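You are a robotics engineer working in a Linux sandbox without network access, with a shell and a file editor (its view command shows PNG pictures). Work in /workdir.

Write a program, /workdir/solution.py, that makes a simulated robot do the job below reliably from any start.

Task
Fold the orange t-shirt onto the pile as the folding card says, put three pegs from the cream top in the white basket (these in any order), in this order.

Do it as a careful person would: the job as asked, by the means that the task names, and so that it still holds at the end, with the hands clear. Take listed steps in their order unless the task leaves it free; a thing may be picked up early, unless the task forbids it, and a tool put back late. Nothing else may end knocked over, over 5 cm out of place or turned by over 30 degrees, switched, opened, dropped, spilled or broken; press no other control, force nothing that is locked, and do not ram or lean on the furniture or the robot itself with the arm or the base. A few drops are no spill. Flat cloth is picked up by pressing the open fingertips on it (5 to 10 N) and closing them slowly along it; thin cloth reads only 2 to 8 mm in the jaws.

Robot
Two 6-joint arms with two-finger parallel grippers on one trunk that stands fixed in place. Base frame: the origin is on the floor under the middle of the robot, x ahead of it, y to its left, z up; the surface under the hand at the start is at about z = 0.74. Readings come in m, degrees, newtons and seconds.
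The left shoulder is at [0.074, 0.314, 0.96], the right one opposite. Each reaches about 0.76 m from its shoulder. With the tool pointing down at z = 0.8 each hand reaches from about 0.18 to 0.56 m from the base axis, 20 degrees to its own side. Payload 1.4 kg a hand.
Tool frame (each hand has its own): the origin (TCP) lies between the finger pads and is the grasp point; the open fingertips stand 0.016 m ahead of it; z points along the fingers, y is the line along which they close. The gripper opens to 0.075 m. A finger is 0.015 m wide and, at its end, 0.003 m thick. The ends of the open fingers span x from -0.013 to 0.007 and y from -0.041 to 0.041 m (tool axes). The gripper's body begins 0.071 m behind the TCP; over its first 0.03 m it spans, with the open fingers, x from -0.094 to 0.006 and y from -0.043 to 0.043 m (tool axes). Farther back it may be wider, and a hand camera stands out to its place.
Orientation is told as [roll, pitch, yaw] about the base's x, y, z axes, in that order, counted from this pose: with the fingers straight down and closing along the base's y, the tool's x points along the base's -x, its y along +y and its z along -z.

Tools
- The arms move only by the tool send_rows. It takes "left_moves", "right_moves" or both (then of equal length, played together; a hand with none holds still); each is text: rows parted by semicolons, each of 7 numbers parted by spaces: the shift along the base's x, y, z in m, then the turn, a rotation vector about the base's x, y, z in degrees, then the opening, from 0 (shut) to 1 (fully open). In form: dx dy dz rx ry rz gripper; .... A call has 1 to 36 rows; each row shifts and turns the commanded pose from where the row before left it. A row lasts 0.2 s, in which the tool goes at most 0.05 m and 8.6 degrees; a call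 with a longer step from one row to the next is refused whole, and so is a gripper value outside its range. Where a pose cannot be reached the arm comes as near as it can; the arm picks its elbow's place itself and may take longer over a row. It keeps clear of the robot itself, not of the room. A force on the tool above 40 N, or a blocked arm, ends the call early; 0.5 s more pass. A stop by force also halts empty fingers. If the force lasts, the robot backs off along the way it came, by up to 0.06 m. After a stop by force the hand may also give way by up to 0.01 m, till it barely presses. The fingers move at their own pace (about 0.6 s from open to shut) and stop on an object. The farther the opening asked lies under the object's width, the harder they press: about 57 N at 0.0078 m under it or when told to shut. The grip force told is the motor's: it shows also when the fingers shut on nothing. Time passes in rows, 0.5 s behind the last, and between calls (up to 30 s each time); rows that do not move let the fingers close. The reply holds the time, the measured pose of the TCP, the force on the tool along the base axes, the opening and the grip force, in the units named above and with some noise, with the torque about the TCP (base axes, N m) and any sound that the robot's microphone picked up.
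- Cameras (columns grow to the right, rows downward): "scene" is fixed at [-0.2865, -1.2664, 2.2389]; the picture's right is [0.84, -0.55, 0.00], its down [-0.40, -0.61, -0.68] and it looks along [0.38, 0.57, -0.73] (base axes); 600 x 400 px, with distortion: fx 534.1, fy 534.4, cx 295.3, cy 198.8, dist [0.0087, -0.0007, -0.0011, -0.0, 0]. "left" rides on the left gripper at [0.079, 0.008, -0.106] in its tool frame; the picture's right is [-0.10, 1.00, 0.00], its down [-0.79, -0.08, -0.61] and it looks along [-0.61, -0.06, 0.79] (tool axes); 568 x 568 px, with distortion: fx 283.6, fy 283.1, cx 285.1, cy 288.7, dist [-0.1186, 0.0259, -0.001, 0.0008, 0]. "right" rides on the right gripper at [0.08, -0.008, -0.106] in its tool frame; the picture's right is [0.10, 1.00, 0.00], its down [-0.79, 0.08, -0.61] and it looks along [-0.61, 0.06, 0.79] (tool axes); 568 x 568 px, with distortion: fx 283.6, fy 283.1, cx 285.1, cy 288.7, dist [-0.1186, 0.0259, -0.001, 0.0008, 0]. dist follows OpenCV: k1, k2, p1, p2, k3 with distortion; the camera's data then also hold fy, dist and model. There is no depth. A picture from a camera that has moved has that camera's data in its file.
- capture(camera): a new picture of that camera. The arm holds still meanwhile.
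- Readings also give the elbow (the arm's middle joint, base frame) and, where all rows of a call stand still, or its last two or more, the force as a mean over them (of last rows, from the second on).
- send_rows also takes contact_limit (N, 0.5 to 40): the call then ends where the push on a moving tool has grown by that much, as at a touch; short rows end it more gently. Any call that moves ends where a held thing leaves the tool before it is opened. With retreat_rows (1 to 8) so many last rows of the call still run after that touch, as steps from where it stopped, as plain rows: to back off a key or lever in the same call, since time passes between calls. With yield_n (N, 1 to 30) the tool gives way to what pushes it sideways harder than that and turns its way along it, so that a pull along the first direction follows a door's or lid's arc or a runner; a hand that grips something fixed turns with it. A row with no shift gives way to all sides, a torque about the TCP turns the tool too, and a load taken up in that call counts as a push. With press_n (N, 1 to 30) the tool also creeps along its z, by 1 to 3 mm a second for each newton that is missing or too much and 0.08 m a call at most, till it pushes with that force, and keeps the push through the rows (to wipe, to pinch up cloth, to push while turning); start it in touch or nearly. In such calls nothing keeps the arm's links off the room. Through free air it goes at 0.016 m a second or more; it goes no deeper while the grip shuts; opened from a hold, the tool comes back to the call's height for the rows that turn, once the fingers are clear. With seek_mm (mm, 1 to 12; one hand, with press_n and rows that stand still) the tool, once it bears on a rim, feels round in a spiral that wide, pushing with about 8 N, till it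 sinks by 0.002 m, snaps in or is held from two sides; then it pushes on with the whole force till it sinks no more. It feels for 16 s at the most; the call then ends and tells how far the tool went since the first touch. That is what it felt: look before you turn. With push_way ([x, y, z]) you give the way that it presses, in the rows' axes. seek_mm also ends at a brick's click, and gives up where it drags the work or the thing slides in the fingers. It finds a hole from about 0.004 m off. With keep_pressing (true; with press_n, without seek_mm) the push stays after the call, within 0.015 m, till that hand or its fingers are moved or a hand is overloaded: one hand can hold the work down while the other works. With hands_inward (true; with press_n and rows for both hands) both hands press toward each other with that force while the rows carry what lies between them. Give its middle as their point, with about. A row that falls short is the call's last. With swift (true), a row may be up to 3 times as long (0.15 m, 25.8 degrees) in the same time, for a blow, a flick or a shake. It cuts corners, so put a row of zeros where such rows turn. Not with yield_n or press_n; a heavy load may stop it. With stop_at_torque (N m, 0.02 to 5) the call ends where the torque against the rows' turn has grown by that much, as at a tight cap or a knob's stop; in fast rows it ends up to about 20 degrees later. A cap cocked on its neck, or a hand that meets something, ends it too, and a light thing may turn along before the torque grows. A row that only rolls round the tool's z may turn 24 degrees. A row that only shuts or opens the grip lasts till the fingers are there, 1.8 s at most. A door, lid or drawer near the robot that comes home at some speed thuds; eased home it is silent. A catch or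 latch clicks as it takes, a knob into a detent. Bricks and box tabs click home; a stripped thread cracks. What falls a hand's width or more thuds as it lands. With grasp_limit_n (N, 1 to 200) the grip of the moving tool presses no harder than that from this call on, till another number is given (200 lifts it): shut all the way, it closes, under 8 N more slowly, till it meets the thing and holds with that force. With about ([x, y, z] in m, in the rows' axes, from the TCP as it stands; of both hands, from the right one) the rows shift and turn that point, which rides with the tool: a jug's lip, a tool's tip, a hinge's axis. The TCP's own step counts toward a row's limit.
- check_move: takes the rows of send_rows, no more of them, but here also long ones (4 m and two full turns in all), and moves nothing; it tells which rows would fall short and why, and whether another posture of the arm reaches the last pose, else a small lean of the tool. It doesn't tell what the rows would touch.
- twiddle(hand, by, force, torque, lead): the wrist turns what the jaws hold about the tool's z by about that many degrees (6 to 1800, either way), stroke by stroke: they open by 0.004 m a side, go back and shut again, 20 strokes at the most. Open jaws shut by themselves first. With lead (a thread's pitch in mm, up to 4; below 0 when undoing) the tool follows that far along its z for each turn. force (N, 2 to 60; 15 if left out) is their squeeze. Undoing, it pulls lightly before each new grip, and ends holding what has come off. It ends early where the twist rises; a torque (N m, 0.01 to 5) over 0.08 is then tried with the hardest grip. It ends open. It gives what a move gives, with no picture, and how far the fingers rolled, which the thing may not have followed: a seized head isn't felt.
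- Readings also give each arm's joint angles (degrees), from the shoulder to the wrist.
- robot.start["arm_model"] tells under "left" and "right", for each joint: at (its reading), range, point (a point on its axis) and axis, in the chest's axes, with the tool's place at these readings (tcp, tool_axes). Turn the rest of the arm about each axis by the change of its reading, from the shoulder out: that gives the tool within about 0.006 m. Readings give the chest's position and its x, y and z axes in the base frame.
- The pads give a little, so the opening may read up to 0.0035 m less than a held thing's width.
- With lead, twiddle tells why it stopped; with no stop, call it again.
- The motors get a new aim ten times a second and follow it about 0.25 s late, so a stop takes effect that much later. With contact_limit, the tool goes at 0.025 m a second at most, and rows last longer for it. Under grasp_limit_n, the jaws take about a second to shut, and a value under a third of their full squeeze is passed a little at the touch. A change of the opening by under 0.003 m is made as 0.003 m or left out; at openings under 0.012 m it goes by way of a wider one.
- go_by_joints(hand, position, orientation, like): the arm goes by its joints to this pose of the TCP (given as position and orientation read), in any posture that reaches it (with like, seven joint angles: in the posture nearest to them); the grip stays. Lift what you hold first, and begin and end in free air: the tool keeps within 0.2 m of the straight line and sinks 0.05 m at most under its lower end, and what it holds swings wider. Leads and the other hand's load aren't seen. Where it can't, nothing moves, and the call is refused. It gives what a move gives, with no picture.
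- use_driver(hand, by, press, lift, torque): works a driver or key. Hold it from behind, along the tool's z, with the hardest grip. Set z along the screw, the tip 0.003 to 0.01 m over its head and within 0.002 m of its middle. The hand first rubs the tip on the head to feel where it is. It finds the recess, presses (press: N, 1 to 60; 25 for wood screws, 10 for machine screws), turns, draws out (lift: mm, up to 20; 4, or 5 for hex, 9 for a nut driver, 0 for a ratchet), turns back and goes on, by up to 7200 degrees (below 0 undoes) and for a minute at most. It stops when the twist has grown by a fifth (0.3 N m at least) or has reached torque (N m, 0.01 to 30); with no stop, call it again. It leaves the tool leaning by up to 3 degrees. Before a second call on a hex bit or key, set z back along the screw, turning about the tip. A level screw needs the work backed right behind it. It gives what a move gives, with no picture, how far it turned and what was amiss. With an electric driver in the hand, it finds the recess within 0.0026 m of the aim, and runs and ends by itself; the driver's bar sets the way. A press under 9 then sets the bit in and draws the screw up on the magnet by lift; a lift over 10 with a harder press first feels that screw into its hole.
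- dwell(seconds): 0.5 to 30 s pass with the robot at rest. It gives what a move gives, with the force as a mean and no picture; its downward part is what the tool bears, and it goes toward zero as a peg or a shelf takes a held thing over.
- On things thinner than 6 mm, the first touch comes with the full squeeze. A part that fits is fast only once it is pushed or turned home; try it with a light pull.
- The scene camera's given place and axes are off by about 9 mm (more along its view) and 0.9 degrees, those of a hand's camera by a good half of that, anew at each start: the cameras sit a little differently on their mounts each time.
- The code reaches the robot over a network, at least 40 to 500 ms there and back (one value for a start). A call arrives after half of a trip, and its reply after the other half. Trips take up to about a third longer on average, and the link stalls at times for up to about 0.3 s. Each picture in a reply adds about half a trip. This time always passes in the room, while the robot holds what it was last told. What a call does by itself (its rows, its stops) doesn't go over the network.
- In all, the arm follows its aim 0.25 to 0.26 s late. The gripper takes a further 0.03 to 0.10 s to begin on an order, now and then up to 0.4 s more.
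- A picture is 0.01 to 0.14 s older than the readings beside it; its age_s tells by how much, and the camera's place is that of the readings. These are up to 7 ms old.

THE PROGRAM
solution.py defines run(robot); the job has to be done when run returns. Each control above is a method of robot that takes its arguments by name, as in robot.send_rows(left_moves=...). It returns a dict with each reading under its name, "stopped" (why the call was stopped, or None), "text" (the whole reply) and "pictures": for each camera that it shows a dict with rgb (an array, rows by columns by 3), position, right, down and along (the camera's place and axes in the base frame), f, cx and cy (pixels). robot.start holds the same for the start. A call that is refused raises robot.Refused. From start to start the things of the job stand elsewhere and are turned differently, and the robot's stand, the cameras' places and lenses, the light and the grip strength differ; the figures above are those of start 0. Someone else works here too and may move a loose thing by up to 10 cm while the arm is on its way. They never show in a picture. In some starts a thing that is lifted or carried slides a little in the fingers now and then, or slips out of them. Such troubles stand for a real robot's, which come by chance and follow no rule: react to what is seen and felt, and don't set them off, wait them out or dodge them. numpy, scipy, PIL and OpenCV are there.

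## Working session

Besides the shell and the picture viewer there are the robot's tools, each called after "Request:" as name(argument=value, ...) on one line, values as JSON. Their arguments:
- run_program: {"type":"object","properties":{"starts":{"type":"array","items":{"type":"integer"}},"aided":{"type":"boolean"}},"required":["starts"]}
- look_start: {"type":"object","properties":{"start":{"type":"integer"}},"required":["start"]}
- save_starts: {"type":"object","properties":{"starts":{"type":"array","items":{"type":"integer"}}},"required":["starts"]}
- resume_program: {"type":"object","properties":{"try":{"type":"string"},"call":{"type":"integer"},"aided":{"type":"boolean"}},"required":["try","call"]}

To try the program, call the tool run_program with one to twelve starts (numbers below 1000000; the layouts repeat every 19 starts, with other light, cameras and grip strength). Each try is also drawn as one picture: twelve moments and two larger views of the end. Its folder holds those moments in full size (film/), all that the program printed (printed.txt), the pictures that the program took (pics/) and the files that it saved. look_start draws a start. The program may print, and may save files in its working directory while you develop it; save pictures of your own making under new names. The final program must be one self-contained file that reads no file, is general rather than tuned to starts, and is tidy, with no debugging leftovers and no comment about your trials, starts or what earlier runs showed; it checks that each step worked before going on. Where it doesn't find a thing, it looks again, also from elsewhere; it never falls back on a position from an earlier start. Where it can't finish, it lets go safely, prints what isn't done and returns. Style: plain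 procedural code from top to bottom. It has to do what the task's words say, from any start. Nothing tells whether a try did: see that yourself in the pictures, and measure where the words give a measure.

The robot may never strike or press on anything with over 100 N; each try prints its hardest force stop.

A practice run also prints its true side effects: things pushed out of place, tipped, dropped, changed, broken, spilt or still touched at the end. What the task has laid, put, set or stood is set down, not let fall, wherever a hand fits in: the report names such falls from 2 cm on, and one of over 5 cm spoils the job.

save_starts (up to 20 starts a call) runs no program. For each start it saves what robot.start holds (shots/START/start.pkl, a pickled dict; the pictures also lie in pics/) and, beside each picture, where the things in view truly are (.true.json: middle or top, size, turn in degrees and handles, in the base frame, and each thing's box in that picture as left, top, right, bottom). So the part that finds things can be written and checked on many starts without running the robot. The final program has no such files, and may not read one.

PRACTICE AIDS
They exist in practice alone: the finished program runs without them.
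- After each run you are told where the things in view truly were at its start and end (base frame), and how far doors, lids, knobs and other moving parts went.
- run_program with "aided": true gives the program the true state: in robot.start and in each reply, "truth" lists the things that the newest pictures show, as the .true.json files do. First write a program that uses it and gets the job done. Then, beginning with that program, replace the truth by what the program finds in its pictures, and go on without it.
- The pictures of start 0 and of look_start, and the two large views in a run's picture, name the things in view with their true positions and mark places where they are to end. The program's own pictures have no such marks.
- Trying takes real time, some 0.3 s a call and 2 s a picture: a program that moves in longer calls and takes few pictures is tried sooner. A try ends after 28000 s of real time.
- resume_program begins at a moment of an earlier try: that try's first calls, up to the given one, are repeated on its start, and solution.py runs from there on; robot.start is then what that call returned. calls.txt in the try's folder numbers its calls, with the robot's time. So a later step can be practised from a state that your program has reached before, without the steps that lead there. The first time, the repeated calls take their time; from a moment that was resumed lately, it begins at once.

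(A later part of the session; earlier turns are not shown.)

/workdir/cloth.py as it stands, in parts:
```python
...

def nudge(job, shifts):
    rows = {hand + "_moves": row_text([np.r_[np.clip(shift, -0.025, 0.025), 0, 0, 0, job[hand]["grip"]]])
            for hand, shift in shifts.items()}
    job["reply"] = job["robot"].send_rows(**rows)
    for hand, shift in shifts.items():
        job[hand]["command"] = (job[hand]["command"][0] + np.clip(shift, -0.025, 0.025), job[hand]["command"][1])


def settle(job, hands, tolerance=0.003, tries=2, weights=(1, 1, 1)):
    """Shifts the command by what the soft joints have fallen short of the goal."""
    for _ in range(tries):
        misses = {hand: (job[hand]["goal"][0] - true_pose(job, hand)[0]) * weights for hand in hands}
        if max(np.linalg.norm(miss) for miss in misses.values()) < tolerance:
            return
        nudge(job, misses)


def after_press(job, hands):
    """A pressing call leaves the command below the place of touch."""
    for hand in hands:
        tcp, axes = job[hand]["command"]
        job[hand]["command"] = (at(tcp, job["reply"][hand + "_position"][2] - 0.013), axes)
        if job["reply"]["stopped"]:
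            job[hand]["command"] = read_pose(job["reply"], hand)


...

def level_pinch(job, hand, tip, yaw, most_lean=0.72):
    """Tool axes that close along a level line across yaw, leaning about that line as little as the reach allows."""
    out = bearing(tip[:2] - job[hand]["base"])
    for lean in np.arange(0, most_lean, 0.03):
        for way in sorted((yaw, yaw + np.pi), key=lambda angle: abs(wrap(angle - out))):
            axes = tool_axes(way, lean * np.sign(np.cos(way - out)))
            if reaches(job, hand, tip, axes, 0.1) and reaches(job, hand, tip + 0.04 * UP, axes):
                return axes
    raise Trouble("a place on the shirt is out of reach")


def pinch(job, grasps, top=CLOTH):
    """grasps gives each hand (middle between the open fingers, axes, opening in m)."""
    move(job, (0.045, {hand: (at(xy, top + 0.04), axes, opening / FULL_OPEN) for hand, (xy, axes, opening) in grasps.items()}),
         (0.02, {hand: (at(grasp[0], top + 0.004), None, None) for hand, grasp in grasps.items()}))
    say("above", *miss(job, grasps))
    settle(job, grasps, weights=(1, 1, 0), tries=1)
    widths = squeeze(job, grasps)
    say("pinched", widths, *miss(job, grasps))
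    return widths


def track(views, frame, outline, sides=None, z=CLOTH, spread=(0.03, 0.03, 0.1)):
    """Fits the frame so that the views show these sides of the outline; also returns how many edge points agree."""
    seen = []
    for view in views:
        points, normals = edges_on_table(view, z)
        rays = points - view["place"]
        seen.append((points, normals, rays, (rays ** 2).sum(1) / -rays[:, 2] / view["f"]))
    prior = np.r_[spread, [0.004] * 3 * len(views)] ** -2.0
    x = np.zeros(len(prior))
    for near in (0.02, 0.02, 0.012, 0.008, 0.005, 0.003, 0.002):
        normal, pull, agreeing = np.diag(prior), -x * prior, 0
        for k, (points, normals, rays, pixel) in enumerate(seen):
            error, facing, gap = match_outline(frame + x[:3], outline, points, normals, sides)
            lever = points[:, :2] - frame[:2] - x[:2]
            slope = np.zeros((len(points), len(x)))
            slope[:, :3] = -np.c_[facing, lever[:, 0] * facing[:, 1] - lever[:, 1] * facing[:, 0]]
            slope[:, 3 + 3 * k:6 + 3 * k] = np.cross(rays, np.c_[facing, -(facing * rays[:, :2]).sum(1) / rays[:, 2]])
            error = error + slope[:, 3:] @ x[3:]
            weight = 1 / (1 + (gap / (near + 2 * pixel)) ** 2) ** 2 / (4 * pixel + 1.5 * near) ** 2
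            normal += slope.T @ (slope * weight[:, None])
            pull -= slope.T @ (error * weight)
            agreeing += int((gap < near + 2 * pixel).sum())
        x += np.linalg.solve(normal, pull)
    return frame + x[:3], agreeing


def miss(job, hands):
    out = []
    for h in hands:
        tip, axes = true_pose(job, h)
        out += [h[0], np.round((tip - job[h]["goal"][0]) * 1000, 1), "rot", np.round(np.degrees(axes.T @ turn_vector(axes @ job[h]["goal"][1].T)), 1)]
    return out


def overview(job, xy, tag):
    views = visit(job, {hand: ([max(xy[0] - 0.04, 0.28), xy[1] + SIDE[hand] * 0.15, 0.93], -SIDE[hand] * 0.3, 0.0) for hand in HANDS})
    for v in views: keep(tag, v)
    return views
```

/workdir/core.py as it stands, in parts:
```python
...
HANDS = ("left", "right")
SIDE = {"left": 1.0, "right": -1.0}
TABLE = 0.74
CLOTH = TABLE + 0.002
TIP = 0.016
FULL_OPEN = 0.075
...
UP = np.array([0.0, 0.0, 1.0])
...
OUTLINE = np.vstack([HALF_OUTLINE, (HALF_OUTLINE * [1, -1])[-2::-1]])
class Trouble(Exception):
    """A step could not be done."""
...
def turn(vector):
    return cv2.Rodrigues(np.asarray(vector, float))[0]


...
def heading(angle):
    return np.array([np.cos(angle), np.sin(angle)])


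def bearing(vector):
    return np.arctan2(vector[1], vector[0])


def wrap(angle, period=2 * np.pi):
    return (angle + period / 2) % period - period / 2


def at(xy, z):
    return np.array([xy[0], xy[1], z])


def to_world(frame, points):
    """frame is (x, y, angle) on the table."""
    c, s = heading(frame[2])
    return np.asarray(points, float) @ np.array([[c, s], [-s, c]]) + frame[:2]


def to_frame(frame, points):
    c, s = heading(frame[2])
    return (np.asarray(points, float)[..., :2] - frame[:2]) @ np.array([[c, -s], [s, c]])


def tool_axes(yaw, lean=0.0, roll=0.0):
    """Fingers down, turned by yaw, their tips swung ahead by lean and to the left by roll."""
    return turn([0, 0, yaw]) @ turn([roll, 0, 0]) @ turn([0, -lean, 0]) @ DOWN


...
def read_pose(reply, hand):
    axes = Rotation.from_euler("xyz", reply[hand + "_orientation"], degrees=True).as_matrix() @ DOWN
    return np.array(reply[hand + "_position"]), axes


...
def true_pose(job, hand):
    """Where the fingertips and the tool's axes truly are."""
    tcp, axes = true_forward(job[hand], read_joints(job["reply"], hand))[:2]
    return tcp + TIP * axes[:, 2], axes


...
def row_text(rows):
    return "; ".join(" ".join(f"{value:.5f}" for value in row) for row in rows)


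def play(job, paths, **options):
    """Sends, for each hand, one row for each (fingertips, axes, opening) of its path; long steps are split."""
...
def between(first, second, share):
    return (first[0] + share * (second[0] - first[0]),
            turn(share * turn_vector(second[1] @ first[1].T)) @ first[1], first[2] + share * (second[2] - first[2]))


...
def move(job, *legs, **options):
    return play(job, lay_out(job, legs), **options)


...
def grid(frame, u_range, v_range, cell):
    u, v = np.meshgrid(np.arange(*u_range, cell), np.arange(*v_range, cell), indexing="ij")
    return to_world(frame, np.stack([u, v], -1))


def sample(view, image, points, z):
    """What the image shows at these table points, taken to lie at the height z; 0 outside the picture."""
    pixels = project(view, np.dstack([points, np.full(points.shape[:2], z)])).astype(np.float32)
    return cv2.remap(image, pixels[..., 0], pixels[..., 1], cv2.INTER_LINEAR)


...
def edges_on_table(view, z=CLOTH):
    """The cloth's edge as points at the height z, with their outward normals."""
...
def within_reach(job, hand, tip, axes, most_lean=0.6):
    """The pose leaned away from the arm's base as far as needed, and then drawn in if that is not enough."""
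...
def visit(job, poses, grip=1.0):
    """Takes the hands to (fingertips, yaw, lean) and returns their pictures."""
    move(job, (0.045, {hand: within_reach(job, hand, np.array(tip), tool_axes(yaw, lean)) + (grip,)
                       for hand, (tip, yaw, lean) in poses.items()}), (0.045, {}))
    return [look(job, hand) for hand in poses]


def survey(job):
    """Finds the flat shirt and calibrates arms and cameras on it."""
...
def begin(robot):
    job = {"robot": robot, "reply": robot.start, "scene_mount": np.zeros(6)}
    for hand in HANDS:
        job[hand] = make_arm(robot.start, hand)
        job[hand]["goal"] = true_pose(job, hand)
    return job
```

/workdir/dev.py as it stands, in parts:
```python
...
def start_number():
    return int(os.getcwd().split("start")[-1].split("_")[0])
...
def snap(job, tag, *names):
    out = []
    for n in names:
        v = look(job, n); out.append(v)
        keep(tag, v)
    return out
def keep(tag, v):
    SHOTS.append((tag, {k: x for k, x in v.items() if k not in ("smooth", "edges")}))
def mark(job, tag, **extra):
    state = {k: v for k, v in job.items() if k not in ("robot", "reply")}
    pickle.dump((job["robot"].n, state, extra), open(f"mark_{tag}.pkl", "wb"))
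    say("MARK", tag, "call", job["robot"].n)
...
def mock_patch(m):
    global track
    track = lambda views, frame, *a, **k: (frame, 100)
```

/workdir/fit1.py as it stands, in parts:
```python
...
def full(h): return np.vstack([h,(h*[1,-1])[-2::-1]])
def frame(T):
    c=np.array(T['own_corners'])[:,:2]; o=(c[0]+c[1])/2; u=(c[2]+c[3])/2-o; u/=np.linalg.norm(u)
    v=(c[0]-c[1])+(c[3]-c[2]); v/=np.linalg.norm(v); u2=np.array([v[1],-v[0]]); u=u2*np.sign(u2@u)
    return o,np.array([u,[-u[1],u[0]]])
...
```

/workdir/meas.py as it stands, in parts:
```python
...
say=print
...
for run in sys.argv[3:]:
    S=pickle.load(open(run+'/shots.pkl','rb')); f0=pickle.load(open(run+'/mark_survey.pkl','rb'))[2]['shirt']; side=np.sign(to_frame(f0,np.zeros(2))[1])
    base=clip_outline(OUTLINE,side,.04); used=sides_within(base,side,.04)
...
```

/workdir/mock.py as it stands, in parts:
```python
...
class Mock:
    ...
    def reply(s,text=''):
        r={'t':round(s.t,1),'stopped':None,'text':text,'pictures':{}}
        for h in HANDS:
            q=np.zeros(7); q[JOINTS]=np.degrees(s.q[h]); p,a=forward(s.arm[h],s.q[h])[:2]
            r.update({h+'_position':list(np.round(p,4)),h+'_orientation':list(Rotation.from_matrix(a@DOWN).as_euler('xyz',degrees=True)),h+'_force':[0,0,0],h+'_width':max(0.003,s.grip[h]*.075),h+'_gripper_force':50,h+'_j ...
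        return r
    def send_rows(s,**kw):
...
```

```bash
cd /workdir
python3 - <<'E'
s=open('/workdir/cloth.py').read()
a=s.index('def after_press'); b=s.index('def level_pinch')
s=s[:a]+'''def give(job, hand, xy):
    """How far the soft arm gives way upward there, in m for each newton."""
    return 0.0062 * np.linalg.norm(xy[:2] - job[hand]["base"])


def bear(job, hands, force):
    """Moves the command till the fingertips press down with about this force."""
    for _ in range(3):
        missing = {hand: force - job["reply"][hand + "_force"][2] for hand in hands}
        say("bear", missing)
        if max(abs(value) for value in missing.values()) < 2.0:
            return
        nudge(job, {hand: -UP * missing[hand] * give(job, hand, job[hand]["goal"][0]) for hand in hands})


def squeeze(job, hands):
    """Shuts the fingers slowly."""
    job["reply"] = job["robot"].send_rows(**{hand + "_moves": row_text(
        [[0, 0, 0, 0, 0, 0, job[hand]["grip"] * share] for share in (0.75, 0.5, 0.28, 0)]) for hand in hands})
    for hand in hands:
        job[hand]["grip"] = 0.0
    return {hand: job["reply"][hand + "_width"] for hand in hands}


def carry(job, paths):
    """As play, but goes on from where a passing stop has left the hands."""
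    for _ in range(3):
        if play(job, paths):
            return True
        if not job["reply"]["stopped"]:
            return False
        gaps = sum(np.linalg.norm([pose[0] - job[hand]["goal"][0] for pose in path], axis=1) for hand, path in paths.items())
        paths = {hand: path[int(gaps.argmin()):] for hand, path in paths.items()}
    return False


'''+s[b:]
a=s.index('def pinch('); b=s.index('def track(')
s=s[:a]+'''def touch_down(job, places, force, top=CLOTH):
    """places gives each hand (middle between the fingers, axes, opening in m)."""
    move(job, (0.045, {hand: (at(xy, top + 0.04), axes, opening / FULL_OPEN) for hand, (xy, axes, opening) in places.items()}),
         (0.02, {hand: (at(place[0], top + 0.006), None, None) for hand, place in places.items()}))
    say("above", *miss(job, places))
    settle(job, places, weights=(1, 1, 0), tries=1)
    nudge(job, {hand: -UP * (0.004 + force * give(job, hand, place[0])) for hand, place in places.items()}, 3)
    bear(job, places, force)
    say("down", *miss(job, places))


def pinch(job, grasps, top=CLOTH):
    touch_down(job, grasps, 9, top)
    widths = squeeze(job, grasps)
    say("pinched", widths, *miss(job, grasps))
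    return widths


'''+s[b:]
a=s.index('def nudge'); b=s.index('def settle')
s=s[:a]+'''def nudge(job, shifts, count=1):
    """Shifts the hands' commands, but not their goals."""
    shifts = {hand: np.clip(shift, -0.02 * count, 0.02 * count) for hand, shift in shifts.items()}
    job["reply"] = job["robot"].send_rows(**{hand + "_moves": row_text([np.r_[shift / count, 0, 0, 0, job[hand]["grip"]]] * count)
                                             for hand, shift in shifts.items()})
    for hand, shift in shifts.items():
        job[hand]["command"] = (job[hand]["command"][0] + shift, job[hand]["command"][1])
        if job["reply"]["stopped"] or "approached as far" in job["reply"]["text"]:
            job[hand]["command"] = read_pose(job["reply"], hand)


'''+s[b:]
a=s.index('def overview')
s=s[:a]+'''def overview(job, xy, tag):
    views = visit(job, {hand: ([max(xy[0] + 0.01, 0.3), xy[1] + SIDE[hand] * 0.14, 0.96], 0.0, 0.04) for hand in HANDS})
    for v in views: keep(tag, v)
    return views


def clip_outline(outline, side, limit):
    """The outline with what lies beyond v = side * limit folded away."""
    points = []
    for a, b in zip(outline, np.roll(outline, -1, 0)):
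        da, db = side * a[1] - limit, side * b[1] - limit
        if da <= 0:
            points.append(a)
        if da * db < 0:
            points.append(a + (b - a) * da / (da - db))
    return np.array(points)


def sides_within(outline, side, limit):
    return np.minimum(side * outline[:, 1], side * np.roll(outline, -1, 0)[:, 1]) < limit - 1e-6


def fold_line(views, frame, side, z=TABLE + 0.005):
    """How far from the shirt's middle line the fold on this side lies, as a function of u."""
    found = []
    for view in views:
        points, normals = edges_on_table(view, z)
        uv = to_frame(frame, points) * [1, side]
        found.append(uv[(side * normals @ heading(frame[2] + np.pi / 2) > 0.85) & (np.abs(uv[:, 0] - 0.21) < 0.19)
                        & (np.abs(uv[:, 1] - 0.09) < 0.07)])
    u, v = np.vstack(found).T
    if len(u) < 20:
        raise Trouble("a fold is not to be seen")
    line = np.array([0.0, np.median(v)])
    for near in (0.03, 0.015, 0.008, 0.005):
        line = np.polyfit(u, v, 1, w=1 / (1 + ((v - np.polyval(line, u)) / near) ** 2))
    return np.poly1d(line)
'''
open('/workdir/cloth.py','w').write(s)
E
cat > e7.py <<'E'

HALF_WIDTH = 0.092


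def fold_flap(job, shirt, side, fold, var, tag):
    hem, sleeve = ("right", "left") if np.sin(shirt[2]) > 0 else ("left", "right")
    flip = np.array([1, side])
    op = 0.036
    tip, inward = np.array([0.3407, 0.2561]), np.array([-0.282, -0.959])
    plan = {hem: (np.array([0.013, 0.1665 + 0.004 - op / 2]), np.array([0, -1.0]), np.array([0.013, 0.1345 - 0.014]))}
    mode = var["sleeve"] if tag == "near" else "U"
    if mode == "U":
        c = tip + inward * var["dc"]
        plan[sleeve] = (c, np.array([0.959, -0.282]), c + [0.0, -0.04])
    else:
        plan[sleeve] = (tip + inward * (var["d0"] + op / 2), inward, tip + inward * (var["d0"] + op) + [0.005, -0.028])
    grasps = {}
    for hand, (uv, closing, held) in plan.items():
        xy = to_world(shirt, uv * flip)
        grasps[hand] = (xy, level_pinch(job, hand, at(xy, CLOTH), shirt[2] + bearing(closing * flip) + np.pi / 2), op)
    pinch(job, grasps)
    snap(job, tag + "0", *HANDS)
    start = {hand: to_frame(shirt, true_pose(job, hand)[0]) * flip for hand in HANDS}
    drag = {hem: 0.010, sleeve: 0.003 if mode == "U" else 0.010}
    say("start", start)
    last = {hem: 0.0, sleeve: var["last"]}

    def pose(hand, t):
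        share = t / np.pi
        held = plan[hand][2]
        axis = fold(held[0]) + drag[hand]
        r = (start[hand][1] - axis) * (1 - share) + (held[1] - fold(held[0])) * share
        uv = np.array([start[hand][0] * (1 - share) + held[0] * share, axis + r * np.cos(t)])
        tip = at(to_world(shirt, uv * flip), CLOTH + 0.007 + ((var["k"] - 0.2 * share) * r + 0.008) * np.sin(t) + last[hand] * share ** 3)
        flat = tool_axes(bearing(grasps[hand][1][:, 1]) - np.pi / 2)
        axes = between((0, grasps[hand][1], 0), (0, flat, 0), share)[1]
        if tag == "far" and hand == sleeve:
            axes = between((0, grasps[hand][1], 0), (0, turn(0.5 * np.cross(at(side * heading(shirt[2] + np.pi / 2), 0), UP)) @ flat, 0), share)[1]
        return within_reach(job, hand, tip, axes, 0.8) + (0.0,)

    carry(job, {hand: [pose(hand, t) for t in np.linspace(0.2, np.pi, 14)] for hand in HANDS})
    say("end", *miss(job, HANDS))
    settle(job, HANDS, tries=1)
    say("settled", *miss(job, HANDS))
    snap(job, tag + "2", *HANDS)
    onward = at(-side * heading(shirt[2] + np.pi / 2), 0)
    here = {hand: job[hand]["goal"] for hand in HANDS}
    P = lambda hand, d, z: within_reach(job, hand, here[hand][0] + d * onward + z * UP, here[hand][1], 0.3)
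    steps = ((0.001, 0.001, 0.3), (0.003, 0.001, 0.3), (0.005, 0.001, 0.3), (0.015, 0.002, 0.3), (0.028, 0.005, 0.3), (0.04, 0.015, 0.3), (0.04, 0.04, 0.3))
    play(job, {hand: [P(hand, d, z) + (g if hand == hem or mode == "V" else 0.5,) for d, z, g in steps] for hand in HANDS})
    snap(job, tag + "3", *HANDS)
    shirt = shirt + np.r_[-0.008 * onward[:2], 0]
    return shirt


def slide(job, shirt, spots, goal, force):
    """Presses on the cloth at these spots of its frame and slides it to the goal."""
    def place(hand, frame):
        xy = to_world(frame, spots[hand])
        return xy, level_pinch(job, hand, at(xy, CLOTH), frame[2] + np.pi / 2), 0.045
    touch_down(job, {hand: place(hand, shirt) for hand in spots}, force, CLOTH + 0.003)
    count = int(np.linalg.norm(goal[:2] - shirt[:2]) / 0.02) + 2
    paths = {}
    for hand in spots:
        touch = true_pose(job, hand)[0][2]
        depth = (job["reply"][hand + "_position"][2] - job[hand]["command"][0][2]) / give(job, hand, job[hand]["goal"][0])
        places = [place(hand, shirt + (goal - shirt) * share) for share in np.linspace(0, 1, count)[1:]]
        paths[hand] = [(at(xy, touch - depth * give(job, hand, xy)), axes, opening / FULL_OPEN) for xy, axes, opening in places]
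    play(job, paths)
    say("slid", *miss(job, spots))
    snap(job, "slid0", *spots)
    move(job, (0.03, {hand: (at(true_pose(job, hand)[0], CLOTH + 0.04), None, None) for hand in spots}))


def run(robot):
    job = begin(robot)
    k = start_number() // 19 % 6
    shirt, agreeing, views = survey(job)
    mark(job, "survey", shirt=shirt)
    side = np.sign(to_frame(shirt, np.zeros(2))[1])
    hem, sleeve = ("right", "left") if np.sin(shirt[2]) > 0 else ("left", "right")
    var = dict(d0=0.003, dc=0.022, sleeve="U", k=0.95, force=5, last=0.0)
    var.update([dict(), dict(last=0.03), dict(sleeve="V", dc=0.016), dict(sleeve="V", dc=0.016, last=0.03), dict(sleeve="V", d0=-0.004, k=0.7, last=0.015), dict(k=0.7, dc=0.019, last=0.045)][k])
    say("variant", var, shirt)
    edge = to_world(shirt, OUTLINE)[:, 0].min() - 0.02
    shirt = fold_flap(job, shirt, side, np.poly1d([HALF_WIDTH]), var, "near")
    base = clip_outline(OUTLINE, side, 0.04)
    used = sides_within(base, side, 0.04)
    views = overview(job, to_world(shirt, [0.22, 0]), "near4")
    new, n = track(views, shirt, base, used)
    near = fold_line(views, new, side)
    say("NEAR", (new - shirt) * 1000, n, near([0, 0.42]))
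    shirt = new
    mark(job, "near", shirt=shirt)
    middle = to_world(shirt, [0.22, 0])
    angle = np.sign(np.sin(shirt[2])) * np.pi / 2
    goal = np.r_[[max(edge + HALF_WIDTH, 0.30), middle[1]] - 0.22 * heading(angle), shirt[2] + wrap(angle - shirt[2])]
    slide(job, shirt, {hem: [0.05, side * (near(0.05) - 0.03)], sleeve: [0.34, side * (near(0.34) - 0.03)]}, goal, var["force"])
    views = overview(job, to_world(goal, [0.22, 0]), "slid1")
    shirt, n = track(views, goal, base, used)
    near = fold_line(views, shirt, side)
    say("SLID", (shirt - goal) * 1000, n, near([0, 0.42]))
    mark(job, "slid", shirt=shirt)
    shirt = fold_flap(job, shirt, -side, np.poly1d([HALF_WIDTH]), var, "far")
    views = overview(job, to_world(shirt, [0.22, 0]), "far4")
    say("FAR", fold_line(views, shirt, side)([0, 0.42]), fold_line(views, shirt, -side)([0, 0.42]))
    mark(job, "far", shirt=shirt)
    snap(job, "far5", "scene")
E
python3 - <<'E'
s=open('/workdir/dev.py').read()
s=s.replace("    global track\n","    global track, fold_line\n    fold_line = lambda *a, **k: np.poly1d([0.092])\n")
open('/workdir/dev.py','w').write(s)
s=open('/workdir/mock.py').read()
s=s.replace("h+'_force':[0,0,0]","h+'_force':[0,0,max(0,(CLOTH-(p+TIP*a[:,2])[2])/(0.0062*np.linalg.norm(p[:2]-s.arm[h]['base'])))]")
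open('/workdir/mock.py','w').write(s)
E
cat core.py cloth.py e7.py dev.py > solution.py; python3 mock.py 4 22 42 60 80 98
```

```text
start 4
  t 45.9
start 22
  t 46.5
start 42
  t 47.9
start 60
  t 47.3
start 80
  t 47.9
start 98
  t 46.5
```

Request:
run_program(starts=[4,22,42,60,80,98], aided=true)

```text
start 4: the program ran to its end; ended at 64 s after 61 calls; force stops 0; side effects: none; picture: runs/009_start4/film.png
truly, at the start (base frame, m): orange t-shirt middle [0.466, 0.021, 0.742], its own corners (two of the hem, then the upper outer ends) [[0.588, -0.237, 0.742], [0.261, -0.177, 0.742], [0.239, 0.18, 0.743], [0.735, 0.088, 0.743]], the middle of its top edge [0.503, 0.22, 0.742], 100% lying open; peg middle [0.406, 0.571, 0.746], turned -41.0 degrees; white basket top [0.664, 0.392, 0.744], turned -13.0 degrees; peg middle [0.339, 0.445, 0.746], turned 64.0 degrees; peg middle [0.517, -0.586, 0.746], turned 110.0 degrees; white basket middle [0.664, 0.392, 0.765], turned -13.0 degrees; folded orange t-shirt middle [0.399, -0.384, 0.771], turned -90.0 degrees; folded orange t-shirt middle [0.397, -0.382, 0.75], turned -93.0 degrees
truly, at the end (base frame, m): orange t-shirt middle [0.332, 0.008, 0.749], its own corners (two of the hem, then the upper outer ends) [[0.351, -0.224, 0.756], [0.31, -0.224, 0.755], [0.325, 0.131, 0.755], [0.327, 0.133, 0.774]], the middle of its top edge [0.336, 0.211, 0.742], 42% lying open; peg middle [0.406, 0.571, 0.746], turned -41.0 degrees; white basket top [0.664, 0.392, 0.744], turned -13.0 degrees; peg middle [0.339, 0.445, 0.746], turned 64.0 degrees; peg middle [0.517, -0.586, 0.746], turned 110.0 degrees; folded orange t-shirt middle [0.399, -0.384, 0.771], turned -90.0 degrees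; folded orange t-shirt middle [0.397, -0.382, 0.75], turned -93.0 degrees

start 22: the program ran to its end; ended at 65 s after 61 calls; force stops 0; side effects: none; picture: runs/009_start22/film.png
truly, at the start (base frame, m): orange t-shirt middle [0.465, 0.009, 0.742], its own corners (two of the hem, then the upper outer ends) [[0.295, 0.238, 0.742], [0.629, 0.243, 0.742], [0.719, -0.103, 0.743], [0.214, -0.109, 0.743]], the middle of its top edge [0.468, -0.194, 0.742], 100% lying open; peg middle [0.537, -0.613, 0.746], turned 54.0 degrees; white basket top [0.444, 0.425, 0.744], turned -81.0 degrees; peg middle [0.255, 0.39, 0.746], turned 168.0 degrees; peg middle [0.411, 0.652, 0.746], turned -37.0 degrees; blue scrap tray middle [0.28, -0.61, 0.751], turned -90.0 degrees; folded orange t-shirt middle [0.376, -0.388, 0.771], turned -80.0 degrees; folded orange t-shirt middle [0.375, -0.378, 0.75], turned -83.0 degrees; new wheel middle [0.265, -0.745, 0.75], turned -90.0 degrees; white basket middle [0.444, 0.425, 0.765], turned -81.0 degrees; folding card middle [0.725, -0.421, 0.881], turned -103.0 degrees; gumball machine leaflet middle [0.679, -0.815, 0.873], turned -90.0 degrees
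truly, at the end (base frame, m): orange t-shirt middle [0.333, 0.024, 0.749], its own corners (two of the hem, then the upper outer ends) [[0.308, 0.256, 0.755], [0.385, 0.249, 0.761], [0.312, -0.109, 0.77], [0.322, -0.104, 0.757]], the middle of its top edge [0.322, -0.178, 0.742], 44% lying open; peg middle [0.537, -0.613, 0.746], turned 54.0 degrees; white basket top [0.444, 0.425, 0.744], turned -81.0 degrees; peg middle [0.255, 0.39, 0.746], turned 168.0 degrees; peg middle [0.411, 0.652, 0.746], turned -37.0 degrees; folded orange t-shirt middle [0.376, -0.388, 0.771], turned -80.0 degrees; white basket middle [0.444, 0.425, 0.765], turned -81.0 degrees; folded orange t-shirt middle [0.375, -0.378, 0.75], turned -83.0 degrees

start 42: the program ran to its end; ended at 89 s after 63 calls; force stops 0; side effects: none; picture: runs/009_start42/film.png
truly, at the start (base frame, m): orange t-shirt middle [0.466, 0.021, 0.742], its own corners (two of the hem, then the upper outer ends) [[0.588, -0.237, 0.742], [0.261, -0.177, 0.742], [0.239, 0.18, 0.743], [0.735, 0.088, 0.743]], the middle of its top edge [0.503, 0.22, 0.742], 100% lying open; peg middle [0.406, 0.571, 0.746], turned -41.0 degrees; white basket top [0.664, 0.392, 0.744], turned -13.0 degrees; peg middle [0.339, 0.445, 0.746], turned 64.0 degrees; peg middle [0.517, -0.586, 0.746], turned 110.0 degrees; folded orange t-shirt middle [0.399, -0.384, 0.771], turned -90.0 degrees; folded orange t-shirt middle [0.397, -0.382, 0.75], turned -93.0 degrees; blue scrap tray middle [0.28, -0.61, 0.751], turned -90.0 degrees; new wheel middle [0.265, -0.745, 0.75], turned -90.0 degrees; folding card middle [0.762, -0.398, 0.881], turned -88.0 degrees; white basket middle [0.664, 0.392, 0.765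], turned -13.0 degrees
truly, at the end (base frame, m): orange t-shirt middle [0.33, 0.016, 0.748], its own corners (two of the hem, then the upper outer ends) [[0.393, -0.195, 0.751], [0.314, -0.207, 0.755], [0.375, 0.109, 0.752], [0.305, 0.146, 0.766]], the middle of its top edge [0.331, 0.213, 0.742], 45% lying open; peg middle [0.406, 0.571, 0.746], turned -41.0 degrees; white basket top [0.664, 0.392, 0.744], turned -13.0 degrees; peg middle [0.339, 0.445, 0.746], turned 64.0 degrees; peg middle [0.517, -0.586, 0.746], turned 110.0 degrees; folded orange t-shirt middle [0.399, -0.384, 0.771], turned -90.0 degrees; folded orange t-shirt middle [0.397, -0.382, 0.75], turned -93.0 degrees

start 60: the program ran to its end; ended at 62 s after 62 calls; force stops 0; side effects: none; picture: runs/009_start60/film.png
truly, at the start (base frame, m): orange t-shirt middle [0.465, 0.008, 0.742], its own corners (two of the hem, then the upper outer ends) [[0.296, 0.238, 0.742], [0.629, 0.242, 0.742], [0.719, -0.103, 0.743], [0.214, -0.109, 0.743]], the middle of its top edge [0.468, -0.194, 0.742], 100% lying open; peg middle [0.536, -0.614, 0.746], turned 54.0 degrees; white basket top [0.445, 0.425, 0.744], turned -81.0 degrees; peg middle [0.255, 0.39, 0.746], turned 168.0 degrees; peg middle [0.411, 0.652, 0.746], turned -37.0 degrees; folded orange t-shirt middle [0.376, -0.388, 0.771], turned -80.0 degrees; folded orange t-shirt middle [0.375, -0.378, 0.75], turned -83.0 degrees; blue scrap tray middle [0.28, -0.61, 0.751], turned -90.0 degrees; white basket middle [0.445, 0.425, 0.765], turned -81.0 degrees; new wheel middle [0.265, -0.745, 0.75], turned -90.0 degrees
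truly, at the end (base frame, m): orange t-shirt middle [0.307, 0.03, 0.749], its own corners (two of the hem, then the upper outer ends) [[0.305, 0.247, 0.764], [0.418, 0.202, 0.742], [0.334, -0.131, 0.756], [0.158, -0.067, 0.727]], the middle of its top edge [0.326, -0.164, 0.746], 43% lying open; peg middle [0.536, -0.614, 0.746], turned 54.0 degrees; white basket top [0.445, 0.425, 0.744], turned -81.0 degrees; peg middle [0.255, 0.39, 0.746], turned 168.0 degrees; peg middle [0.411, 0.652, 0.746], turned -37.0 degrees; folded orange t-shirt middle [0.376, -0.388, 0.771], turned -80.0 degrees; white basket middle [0.445, 0.425, 0.765], turned -81.0 degrees; folded orange t-shirt middle [0.375, -0.378, 0.75], turned -83.0 degrees

start 80: the program ran to its end; ended at 76 s after 62 calls; force stops 0; side effects: none; picture: runs/009_start80/film.png
truly, at the start (base frame, m): orange t-shirt middle [0.466, 0.021, 0.742], its own corners (two of the hem, then the upper outer ends) [[0.588, -0.237, 0.742], [0.261, -0.177, 0.742], [0.239, 0.18, 0.743], [0.735, 0.088, 0.743]], the middle of its top edge [0.503, 0.22, 0.742], 100% lying open; peg middle [0.406, 0.571, 0.746], turned -41.0 degrees; peg middle [0.339, 0.445, 0.746], turned 64.0 degrees; peg middle [0.517, -0.586, 0.746], turned 110.0 degrees; folded orange t-shirt middle [0.399, -0.384, 0.771], turned -90.0 degrees; folded orange t-shirt middle [0.397, -0.382, 0.75], turned -93.0 degrees; blue scrap tray middle [0.28, -0.61, 0.751], turned -90.0 degrees; new wheel middle [0.265, -0.745, 0.75], turned -90.0 degrees; folding card middle [0.762, -0.398, 0.881], turned -88.0 degrees
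truly, at the end (base frame, m): orange t-shirt middle [0.333, 0.012, 0.749], its own corners (two of the hem, then the upper outer ends) [[0.415, -0.201, 0.742], [0.311, -0.209, 0.754], [0.379, 0.112, 0.757], [0.329, 0.14, 0.761]], the middle of its top edge [0.345, 0.211, 0.742], 45% lying open; peg middle [0.406, 0.571, 0.746], turned -41.0 degrees; white basket top [0.664, 0.392, 0.744], turned -13.0 degrees; peg middle [0.339, 0.445, 0.746], turned 64.0 degrees; peg middle [0.517, -0.586, 0.746], turned 110.0 degrees; folded orange t-shirt middle [0.399, -0.384, 0.771], turned -90.0 degrees; folded orange t-shirt middle [0.397, -0.382, 0.75], turned -93.0 degrees

start 98: the program ran to its end; ended at 81 s after 64 calls; force stops 0; side effects: none; picture: runs/009_start98/film.png
truly, at the start (base frame, m): orange t-shirt middle [0.465, 0.009, 0.742], its own corners (two of the hem, then the upper outer ends) [[0.295, 0.238, 0.742], [0.629, 0.243, 0.742], [0.719, -0.103, 0.743], [0.214, -0.109, 0.743]], the middle of its top edge [0.468, -0.194, 0.742], 100% lying open; peg middle [0.537, -0.613, 0.746], turned 54.0 degrees; white basket top [0.444, 0.425, 0.744], turned -81.0 degrees; peg middle [0.255, 0.39, 0.746], turned 168.0 degrees; peg middle [0.411, 0.652, 0.746], turned -37.0 degrees; blue scrap tray middle [0.28, -0.61, 0.751], turned -90.0 degrees; folded orange t-shirt middle [0.376, -0.388, 0.771], turned -80.0 degrees; folded orange t-shirt middle [0.375, -0.378, 0.75], turned -83.0 degrees; new wheel middle [0.265, -0.745, 0.75], turned -90.0 degrees; white basket middle [0.444, 0.425, 0.765], turned -81.0 degrees; folding card middle [0.725, -0.421, 0.881], turned -103.0 degrees; machine body middle [0.299, -0.945, 0.837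], turned -90.0 degrees; gumball machine leaflet middle [0.679, -0.815, 0.873], turned -90.0 degrees
truly, at the end (base frame, m): orange t-shirt middle [0.32, 0.024, 0.75], its own corners (two of the hem, then the upper outer ends) [[0.286, 0.25, 0.757], [0.347, 0.252, 0.758], [0.293, -0.095, 0.783], [0.302, -0.082, 0.75]], the middle of its top edge [0.32, -0.178, 0.742], 45% lying open; peg middle [0.537, -0.613, 0.746], turned 54.0 degrees; white basket top [0.444, 0.425, 0.744], turned -81.0 degrees; peg middle [0.255, 0.39, 0.746], turned 168.0 degrees; peg middle [0.411, 0.652, 0.746], turned -37.0 degrees; folded orange t-shirt middle [0.376, -0.388, 0.771], turned -80.0 degrees; folded orange t-shirt middle [0.375, -0.378, 0.75], turned -83.0 degrees; white basket middle [0.444, 0.425, 0.765], turned -81.0 degrees
```

```bash
cd /workdir; for s in 4 22 42 60 80 98; do echo == $s; grep -E "^(NEAR|SLID|FAR|pinched|slid|settled)|stop=s" runs/009_start$s/say.txt | cut -c1-150; done; grep -E "^(bear|down|above)" runs/009_start4/say.txt | cut -c1-150; cat > top.py <<'E'
# top.py out cols cell tags runs... : mosaic top view of all views with a tag (fingers masked)
import sys,pickle,os
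from core import *
XR=eval(os.environ.get('XR','(0.17,0.62)'));YR=eval(os.environ.get('YR','(-0.28,0.3)'));Z=float(os.environ.get('Z',.748))
out,nc,cell=sys.argv[1],int(sys.argv[2]),float(sys.argv[3]);T=[]
for run in sys.argv[5:]:
    S=pickle.load(open(run+'/shots.pkl','rb'))
    for tag in sys.argv[4].split(','):
        G=grid(np.zeros(3),XR,YR,cell); best=np.full(G.shape[:2],-1e9); im=np.zeros(G.shape[:2]+(3,),np.uint8)
        for t,v in S:
            if t!=tag: continue
            c=sample(v,v['rgb'],G,Z); dark=cv2.dilate((c.max(-1)<70).astype(np.uint8),np.ones((5,5)))
            sc=-np.linalg.norm(G-v['place'][:2],axis=-1)-dark*5; m=sc>best; im[m]=c[m]; best[m]=sc[m]
        im=np.ascontiguousarray(im[::-1,::-1]); cv2.putText(im,run.split('start')[-1]+' '+tag,(3,13),0,0.45,(0,255,255),1); T.append(im)
while len(T)%nc: T.append(T[0]*0)
cv2.imwrite(out,np.vstack([np.hstack(T[i:i+nc]) for i in range(0,len(T),nc)])[:,:,::-1])
E
python3 top.py v/a.png 4 0.0013 near4,far4 runs/009_start{4,22,42,60,80,98}
```

```text
== 4
pinched {'right': 0.0031, 'left': 0.0029} r [10.3  1.  -8.8] rot [ 2.7 -0.2  0.1] l [  2.6  -3.5 -12.6] rot [ 0.7 -0.7 -0.6]
settled l [-2.3 -0.5 -2.8] rot [ 0.4  0.4 -0.1] r [-1.9 -0.2 -0.5] rot [ 0.2  0.2 -0.1]
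NEAR [ -2.681   -4.856  -20.0801] 335 [0.0821 0.0538]
slid r [14.5  6.5  8.3] rot [-1.  -1.8  0.9] l [19.3 -2.9 12.4] rot [ 0.7 -2.7  1.5]
SLID [  4.0387  -3.0337 -11.7604] 315 [0.0836 0.0518]
pinched {'right': 0.0029, 'left': 0.0031} r [ 3.5  1.1 -9.7] rot [ 1.6  0.2 -0. ] l [ 11.   -5.4 -12.6] rot [ 1.7 -1.6  0.6]
settled l [0. 0. 0.] rot [0. 0. 0.] r [0. 0. 0.] rot [0. 0. 0.]
FAR [0.0792 0.0448] [0.0935 0.0689]
== 22
pinched {'left': 0.0036, 'right': 0.0029} l [10.4 -0.1  0.1] rot [-2.2  0.8 -0.1] r [ 3.9  3.5 -8.2] rot [-0.7 -0.5  0.5]
settled l [2.5 0.2 3.8] rot [ 0.5 -0.2 -0.2] r [ 3.7  2.  -2.8] rot [-0.2 -0.7 -0.5]
NEAR [ 1.2265  3.6236 16.3335] 346 [0.0745 0.0647]
slid l [ 9.5 -1.4 -1. ] rot [ 1.  -2.4  0.5] r [18.7  2.7  6.7] rot [-1.1 -2.7 -1.5]
SLID [ 30.9995   3.5805 -46.6613] 277 [0.0834 0.0619]
pinched {'left': 0.0027, 'right': 0.0029} l [-1.4  1.1  2.4] rot [ 0.3 -0.1  0.1] r [ 9.5  3.6 -8.6] rot [-2.  -1.7 -1.2]
settled l [0. 0. 0.] rot [0. 0. 0.] r [0. 0. 0.] rot [0. 0. 0.]
FAR [0.0756 0.0558] [0.1023 0.0676]
== 42
pinched {'right': 0.0027, 'left': 0.0023} r [ 3.8 -1.5 -6.8] rot [ 1.8 -0.  -0. ] l [  3.4  -0.9 -13.6] rot [-1.2  0.2 -0.1]
settled l [ 0.8 -1.6  0.9] rot [-0.4  0.1 -0.1] r [-0.2  1.   0.2] rot [ 0.5 -0.  -0.1]
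NEAR [ -5.5002  -0.5958 -24.9979] 344 [0.0968 0.0858]
slid r [0. 0. 0.] rot [0. 0. 0.] l [0. 0. 0.] rot [0. 0. 0.]
SLID [25.2333  5.5309 35.9135] 272 [0.0961 0.0839]
pinched {'right': 0.0016, 'left': 0.0023} r [ 0.6 -1.4 -7.1] rot [ 3.3  3.9 -0.5] l [ 10.   -4.2 -15.9] rot [ 1.6  0.9 -1.3]
settled l [0. 0. 0.] rot [0. 0. 0.] r [0. 0. 0.] rot [0. 0. 0.]
FAR [0.0837 0.0804] [0.0714 0.0723]
== 60
pinched {'left': 0.0035, 'right': 0.0} l [  9.9   0.5 -24.3] rot [-2.   0.7  0.3] r [ -0.   -0.8 -40.8] rot [ 0.  -0.  -0.3]
settled l [ 0.9 -0.4  1.2] rot [ 0.1  1.  -0.3] r [ 1.4 -0.1 -2.8] rot [-0.1  0.3 -0.5]
NEAR [ 5.2232  6.8665 15.1406] 346 [0.081  0.1763]
slid l [0. 0. 0.] rot [0. 0. 0.] r [0. 0. 0.] rot [0. 0. 0.]
SLID [ 13.7329   2.8838 -38.0078] 66 [0.007 0.093]
pinched {'left': 0.003, 'right': 0.003} l [ 6.   0.7 -1.8] rot [-2.3  3.  -0.4] r [  6.    1.2 -12.9] rot [-0.6  0.9  0.7]
settled l [0. 0. 0.] rot [0. 0. 0.] r [0. 0. 0.] rot [0. 0. 0.]
FAR [0.0234 0.1131] [0.0865 0.0622]
== 80
pinched {'right': 0.0038, 'left': 0.0032} r [ 7.3 -0.9 -0. ] rot [2.4 0.3 0. ] l [ 8.5 -2.9 -3.9] rot [-2.2  0.3 -0.3]
settled l [-0.7 -0.8 -1.4] rot [0.2 0.3 0.1] r [-1.6 -0.9  3.1] rot [0.  0.7 0. ]
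NEAR [-10.8638  -0.385  -40.2692] 338 [0.0906 0.0967]
slid r [0. 0. 0.] rot [0. 0. 0.] l [0. 0. 0.] rot [0. 0. 0.]
SLID [23.0315  2.5486 19.155 ] 284 [0.095  0.0916]
pinched {'right': 0.0038, 'left': 0.0035} r [6.6 0.6 2.3] rot [ 2.4  2.2 -1. ] l [ 8.4 -1.   2.2] rot [ 1.1 -0.7 -1.4]
settled l [0. 0. 0.] rot [0. 0. 0.] r [0. 0. 0.] rot [0. 0. 0.]
FAR [0.091  0.0744] [0.0678 0.0789]
== 98
pinched {'left': 0.0038, 'right': 0.0028} l [ 6.7  0.8 -3.4] rot [-1.7  0.3 -0.2] r [ 1.1  1.6 -7.1] rot [-0.6 -0.7  0.5]
settled l [-1.4 -0.4  1. ] rot [0.  0.2 0.3] r [2.2 1.5 0.2] rot [ 0.  -0.7 -0.6]
NEAR [-12.386    4.3295  52.4526] 355 [0.0836 0.0624]
slid l [12.  -2.1  1.3] rot [ 1.4 -2.2  0.9] r [20.5  6.1  8.6] rot [-1.  -2.8 -1.6]
SLID [ 19.6236   4.4236 -22.4378] 302 [0.091  0.0607]
pinched {'left': 0.0044, 'right': 0.0031} l [ 0.1 -0.5 -2.1] rot [0.  0.2 0.1] r [ 7.4  5.9 -5.9] rot [-1.6 -1.2 -1.4]
settled l [-2.4  0.3  0.5] rot [0.9 0.1 0.7] r [ 0.   0.  -4.6] rot [ 0.5  1.1 -1.1]
FAR [0.0947 0.0526] [0.088  0.0747]
above r [-2.6 -0.5  4.7] rot [-0.6 -0.3  0.8] l [-0.2 -0.   5.7] rot [ 0.4  0.2 -1. ]
bear {'right': 1.2000000000000002, 'left': 5.9}
bear {'right': 0.9000000000000004, 'left': -2.0999999999999996}
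bear {'right': -0.8000000000000007, 'left': -1.8000000000000007}
down r [ 1.6  1.8 -8.7] rot [ 0.3 -0.5  0.5] l [  3.   -2.4 -12.9] rot [ 0.6 -0.7 -0.8]
above r [0.6 0.7 9.1] rot [-0.3 -0.5 -0.5] l [ 2.5  1.5 12.4] rot [ 0.3 -0.7 -0.7]
bear {'right': 2.9, 'left': 3.2}
bear {'right': 0.09999999999999964, 'left': 3.0}
bear {'right': 0.7999999999999998, 'left': 0.2999999999999998}
down r [ 5.   2.7 -9. ] rot [-0.7 -1.1 -0.6] l [  6.5   0.5 -13.6] rot [ 0.3 -1.  -0.6]
above r [ 3.6  1.8 10.7] rot [0.9 0.3 0.2] l [-1.7 -1.4  9.1] rot [0.4 0.5 1.1]
bear {'right': 1.2000000000000002, 'left': 4.0}
bear {'right': 1.4000000000000004, 'left': 0.9000000000000004}
down r [ 1.3  1.4 -9.4] rot [ 1.2  0.2 -0.1] l [  6.3  -3.9 -12.5] rot [ 1.1 -0.7  0.9]
```

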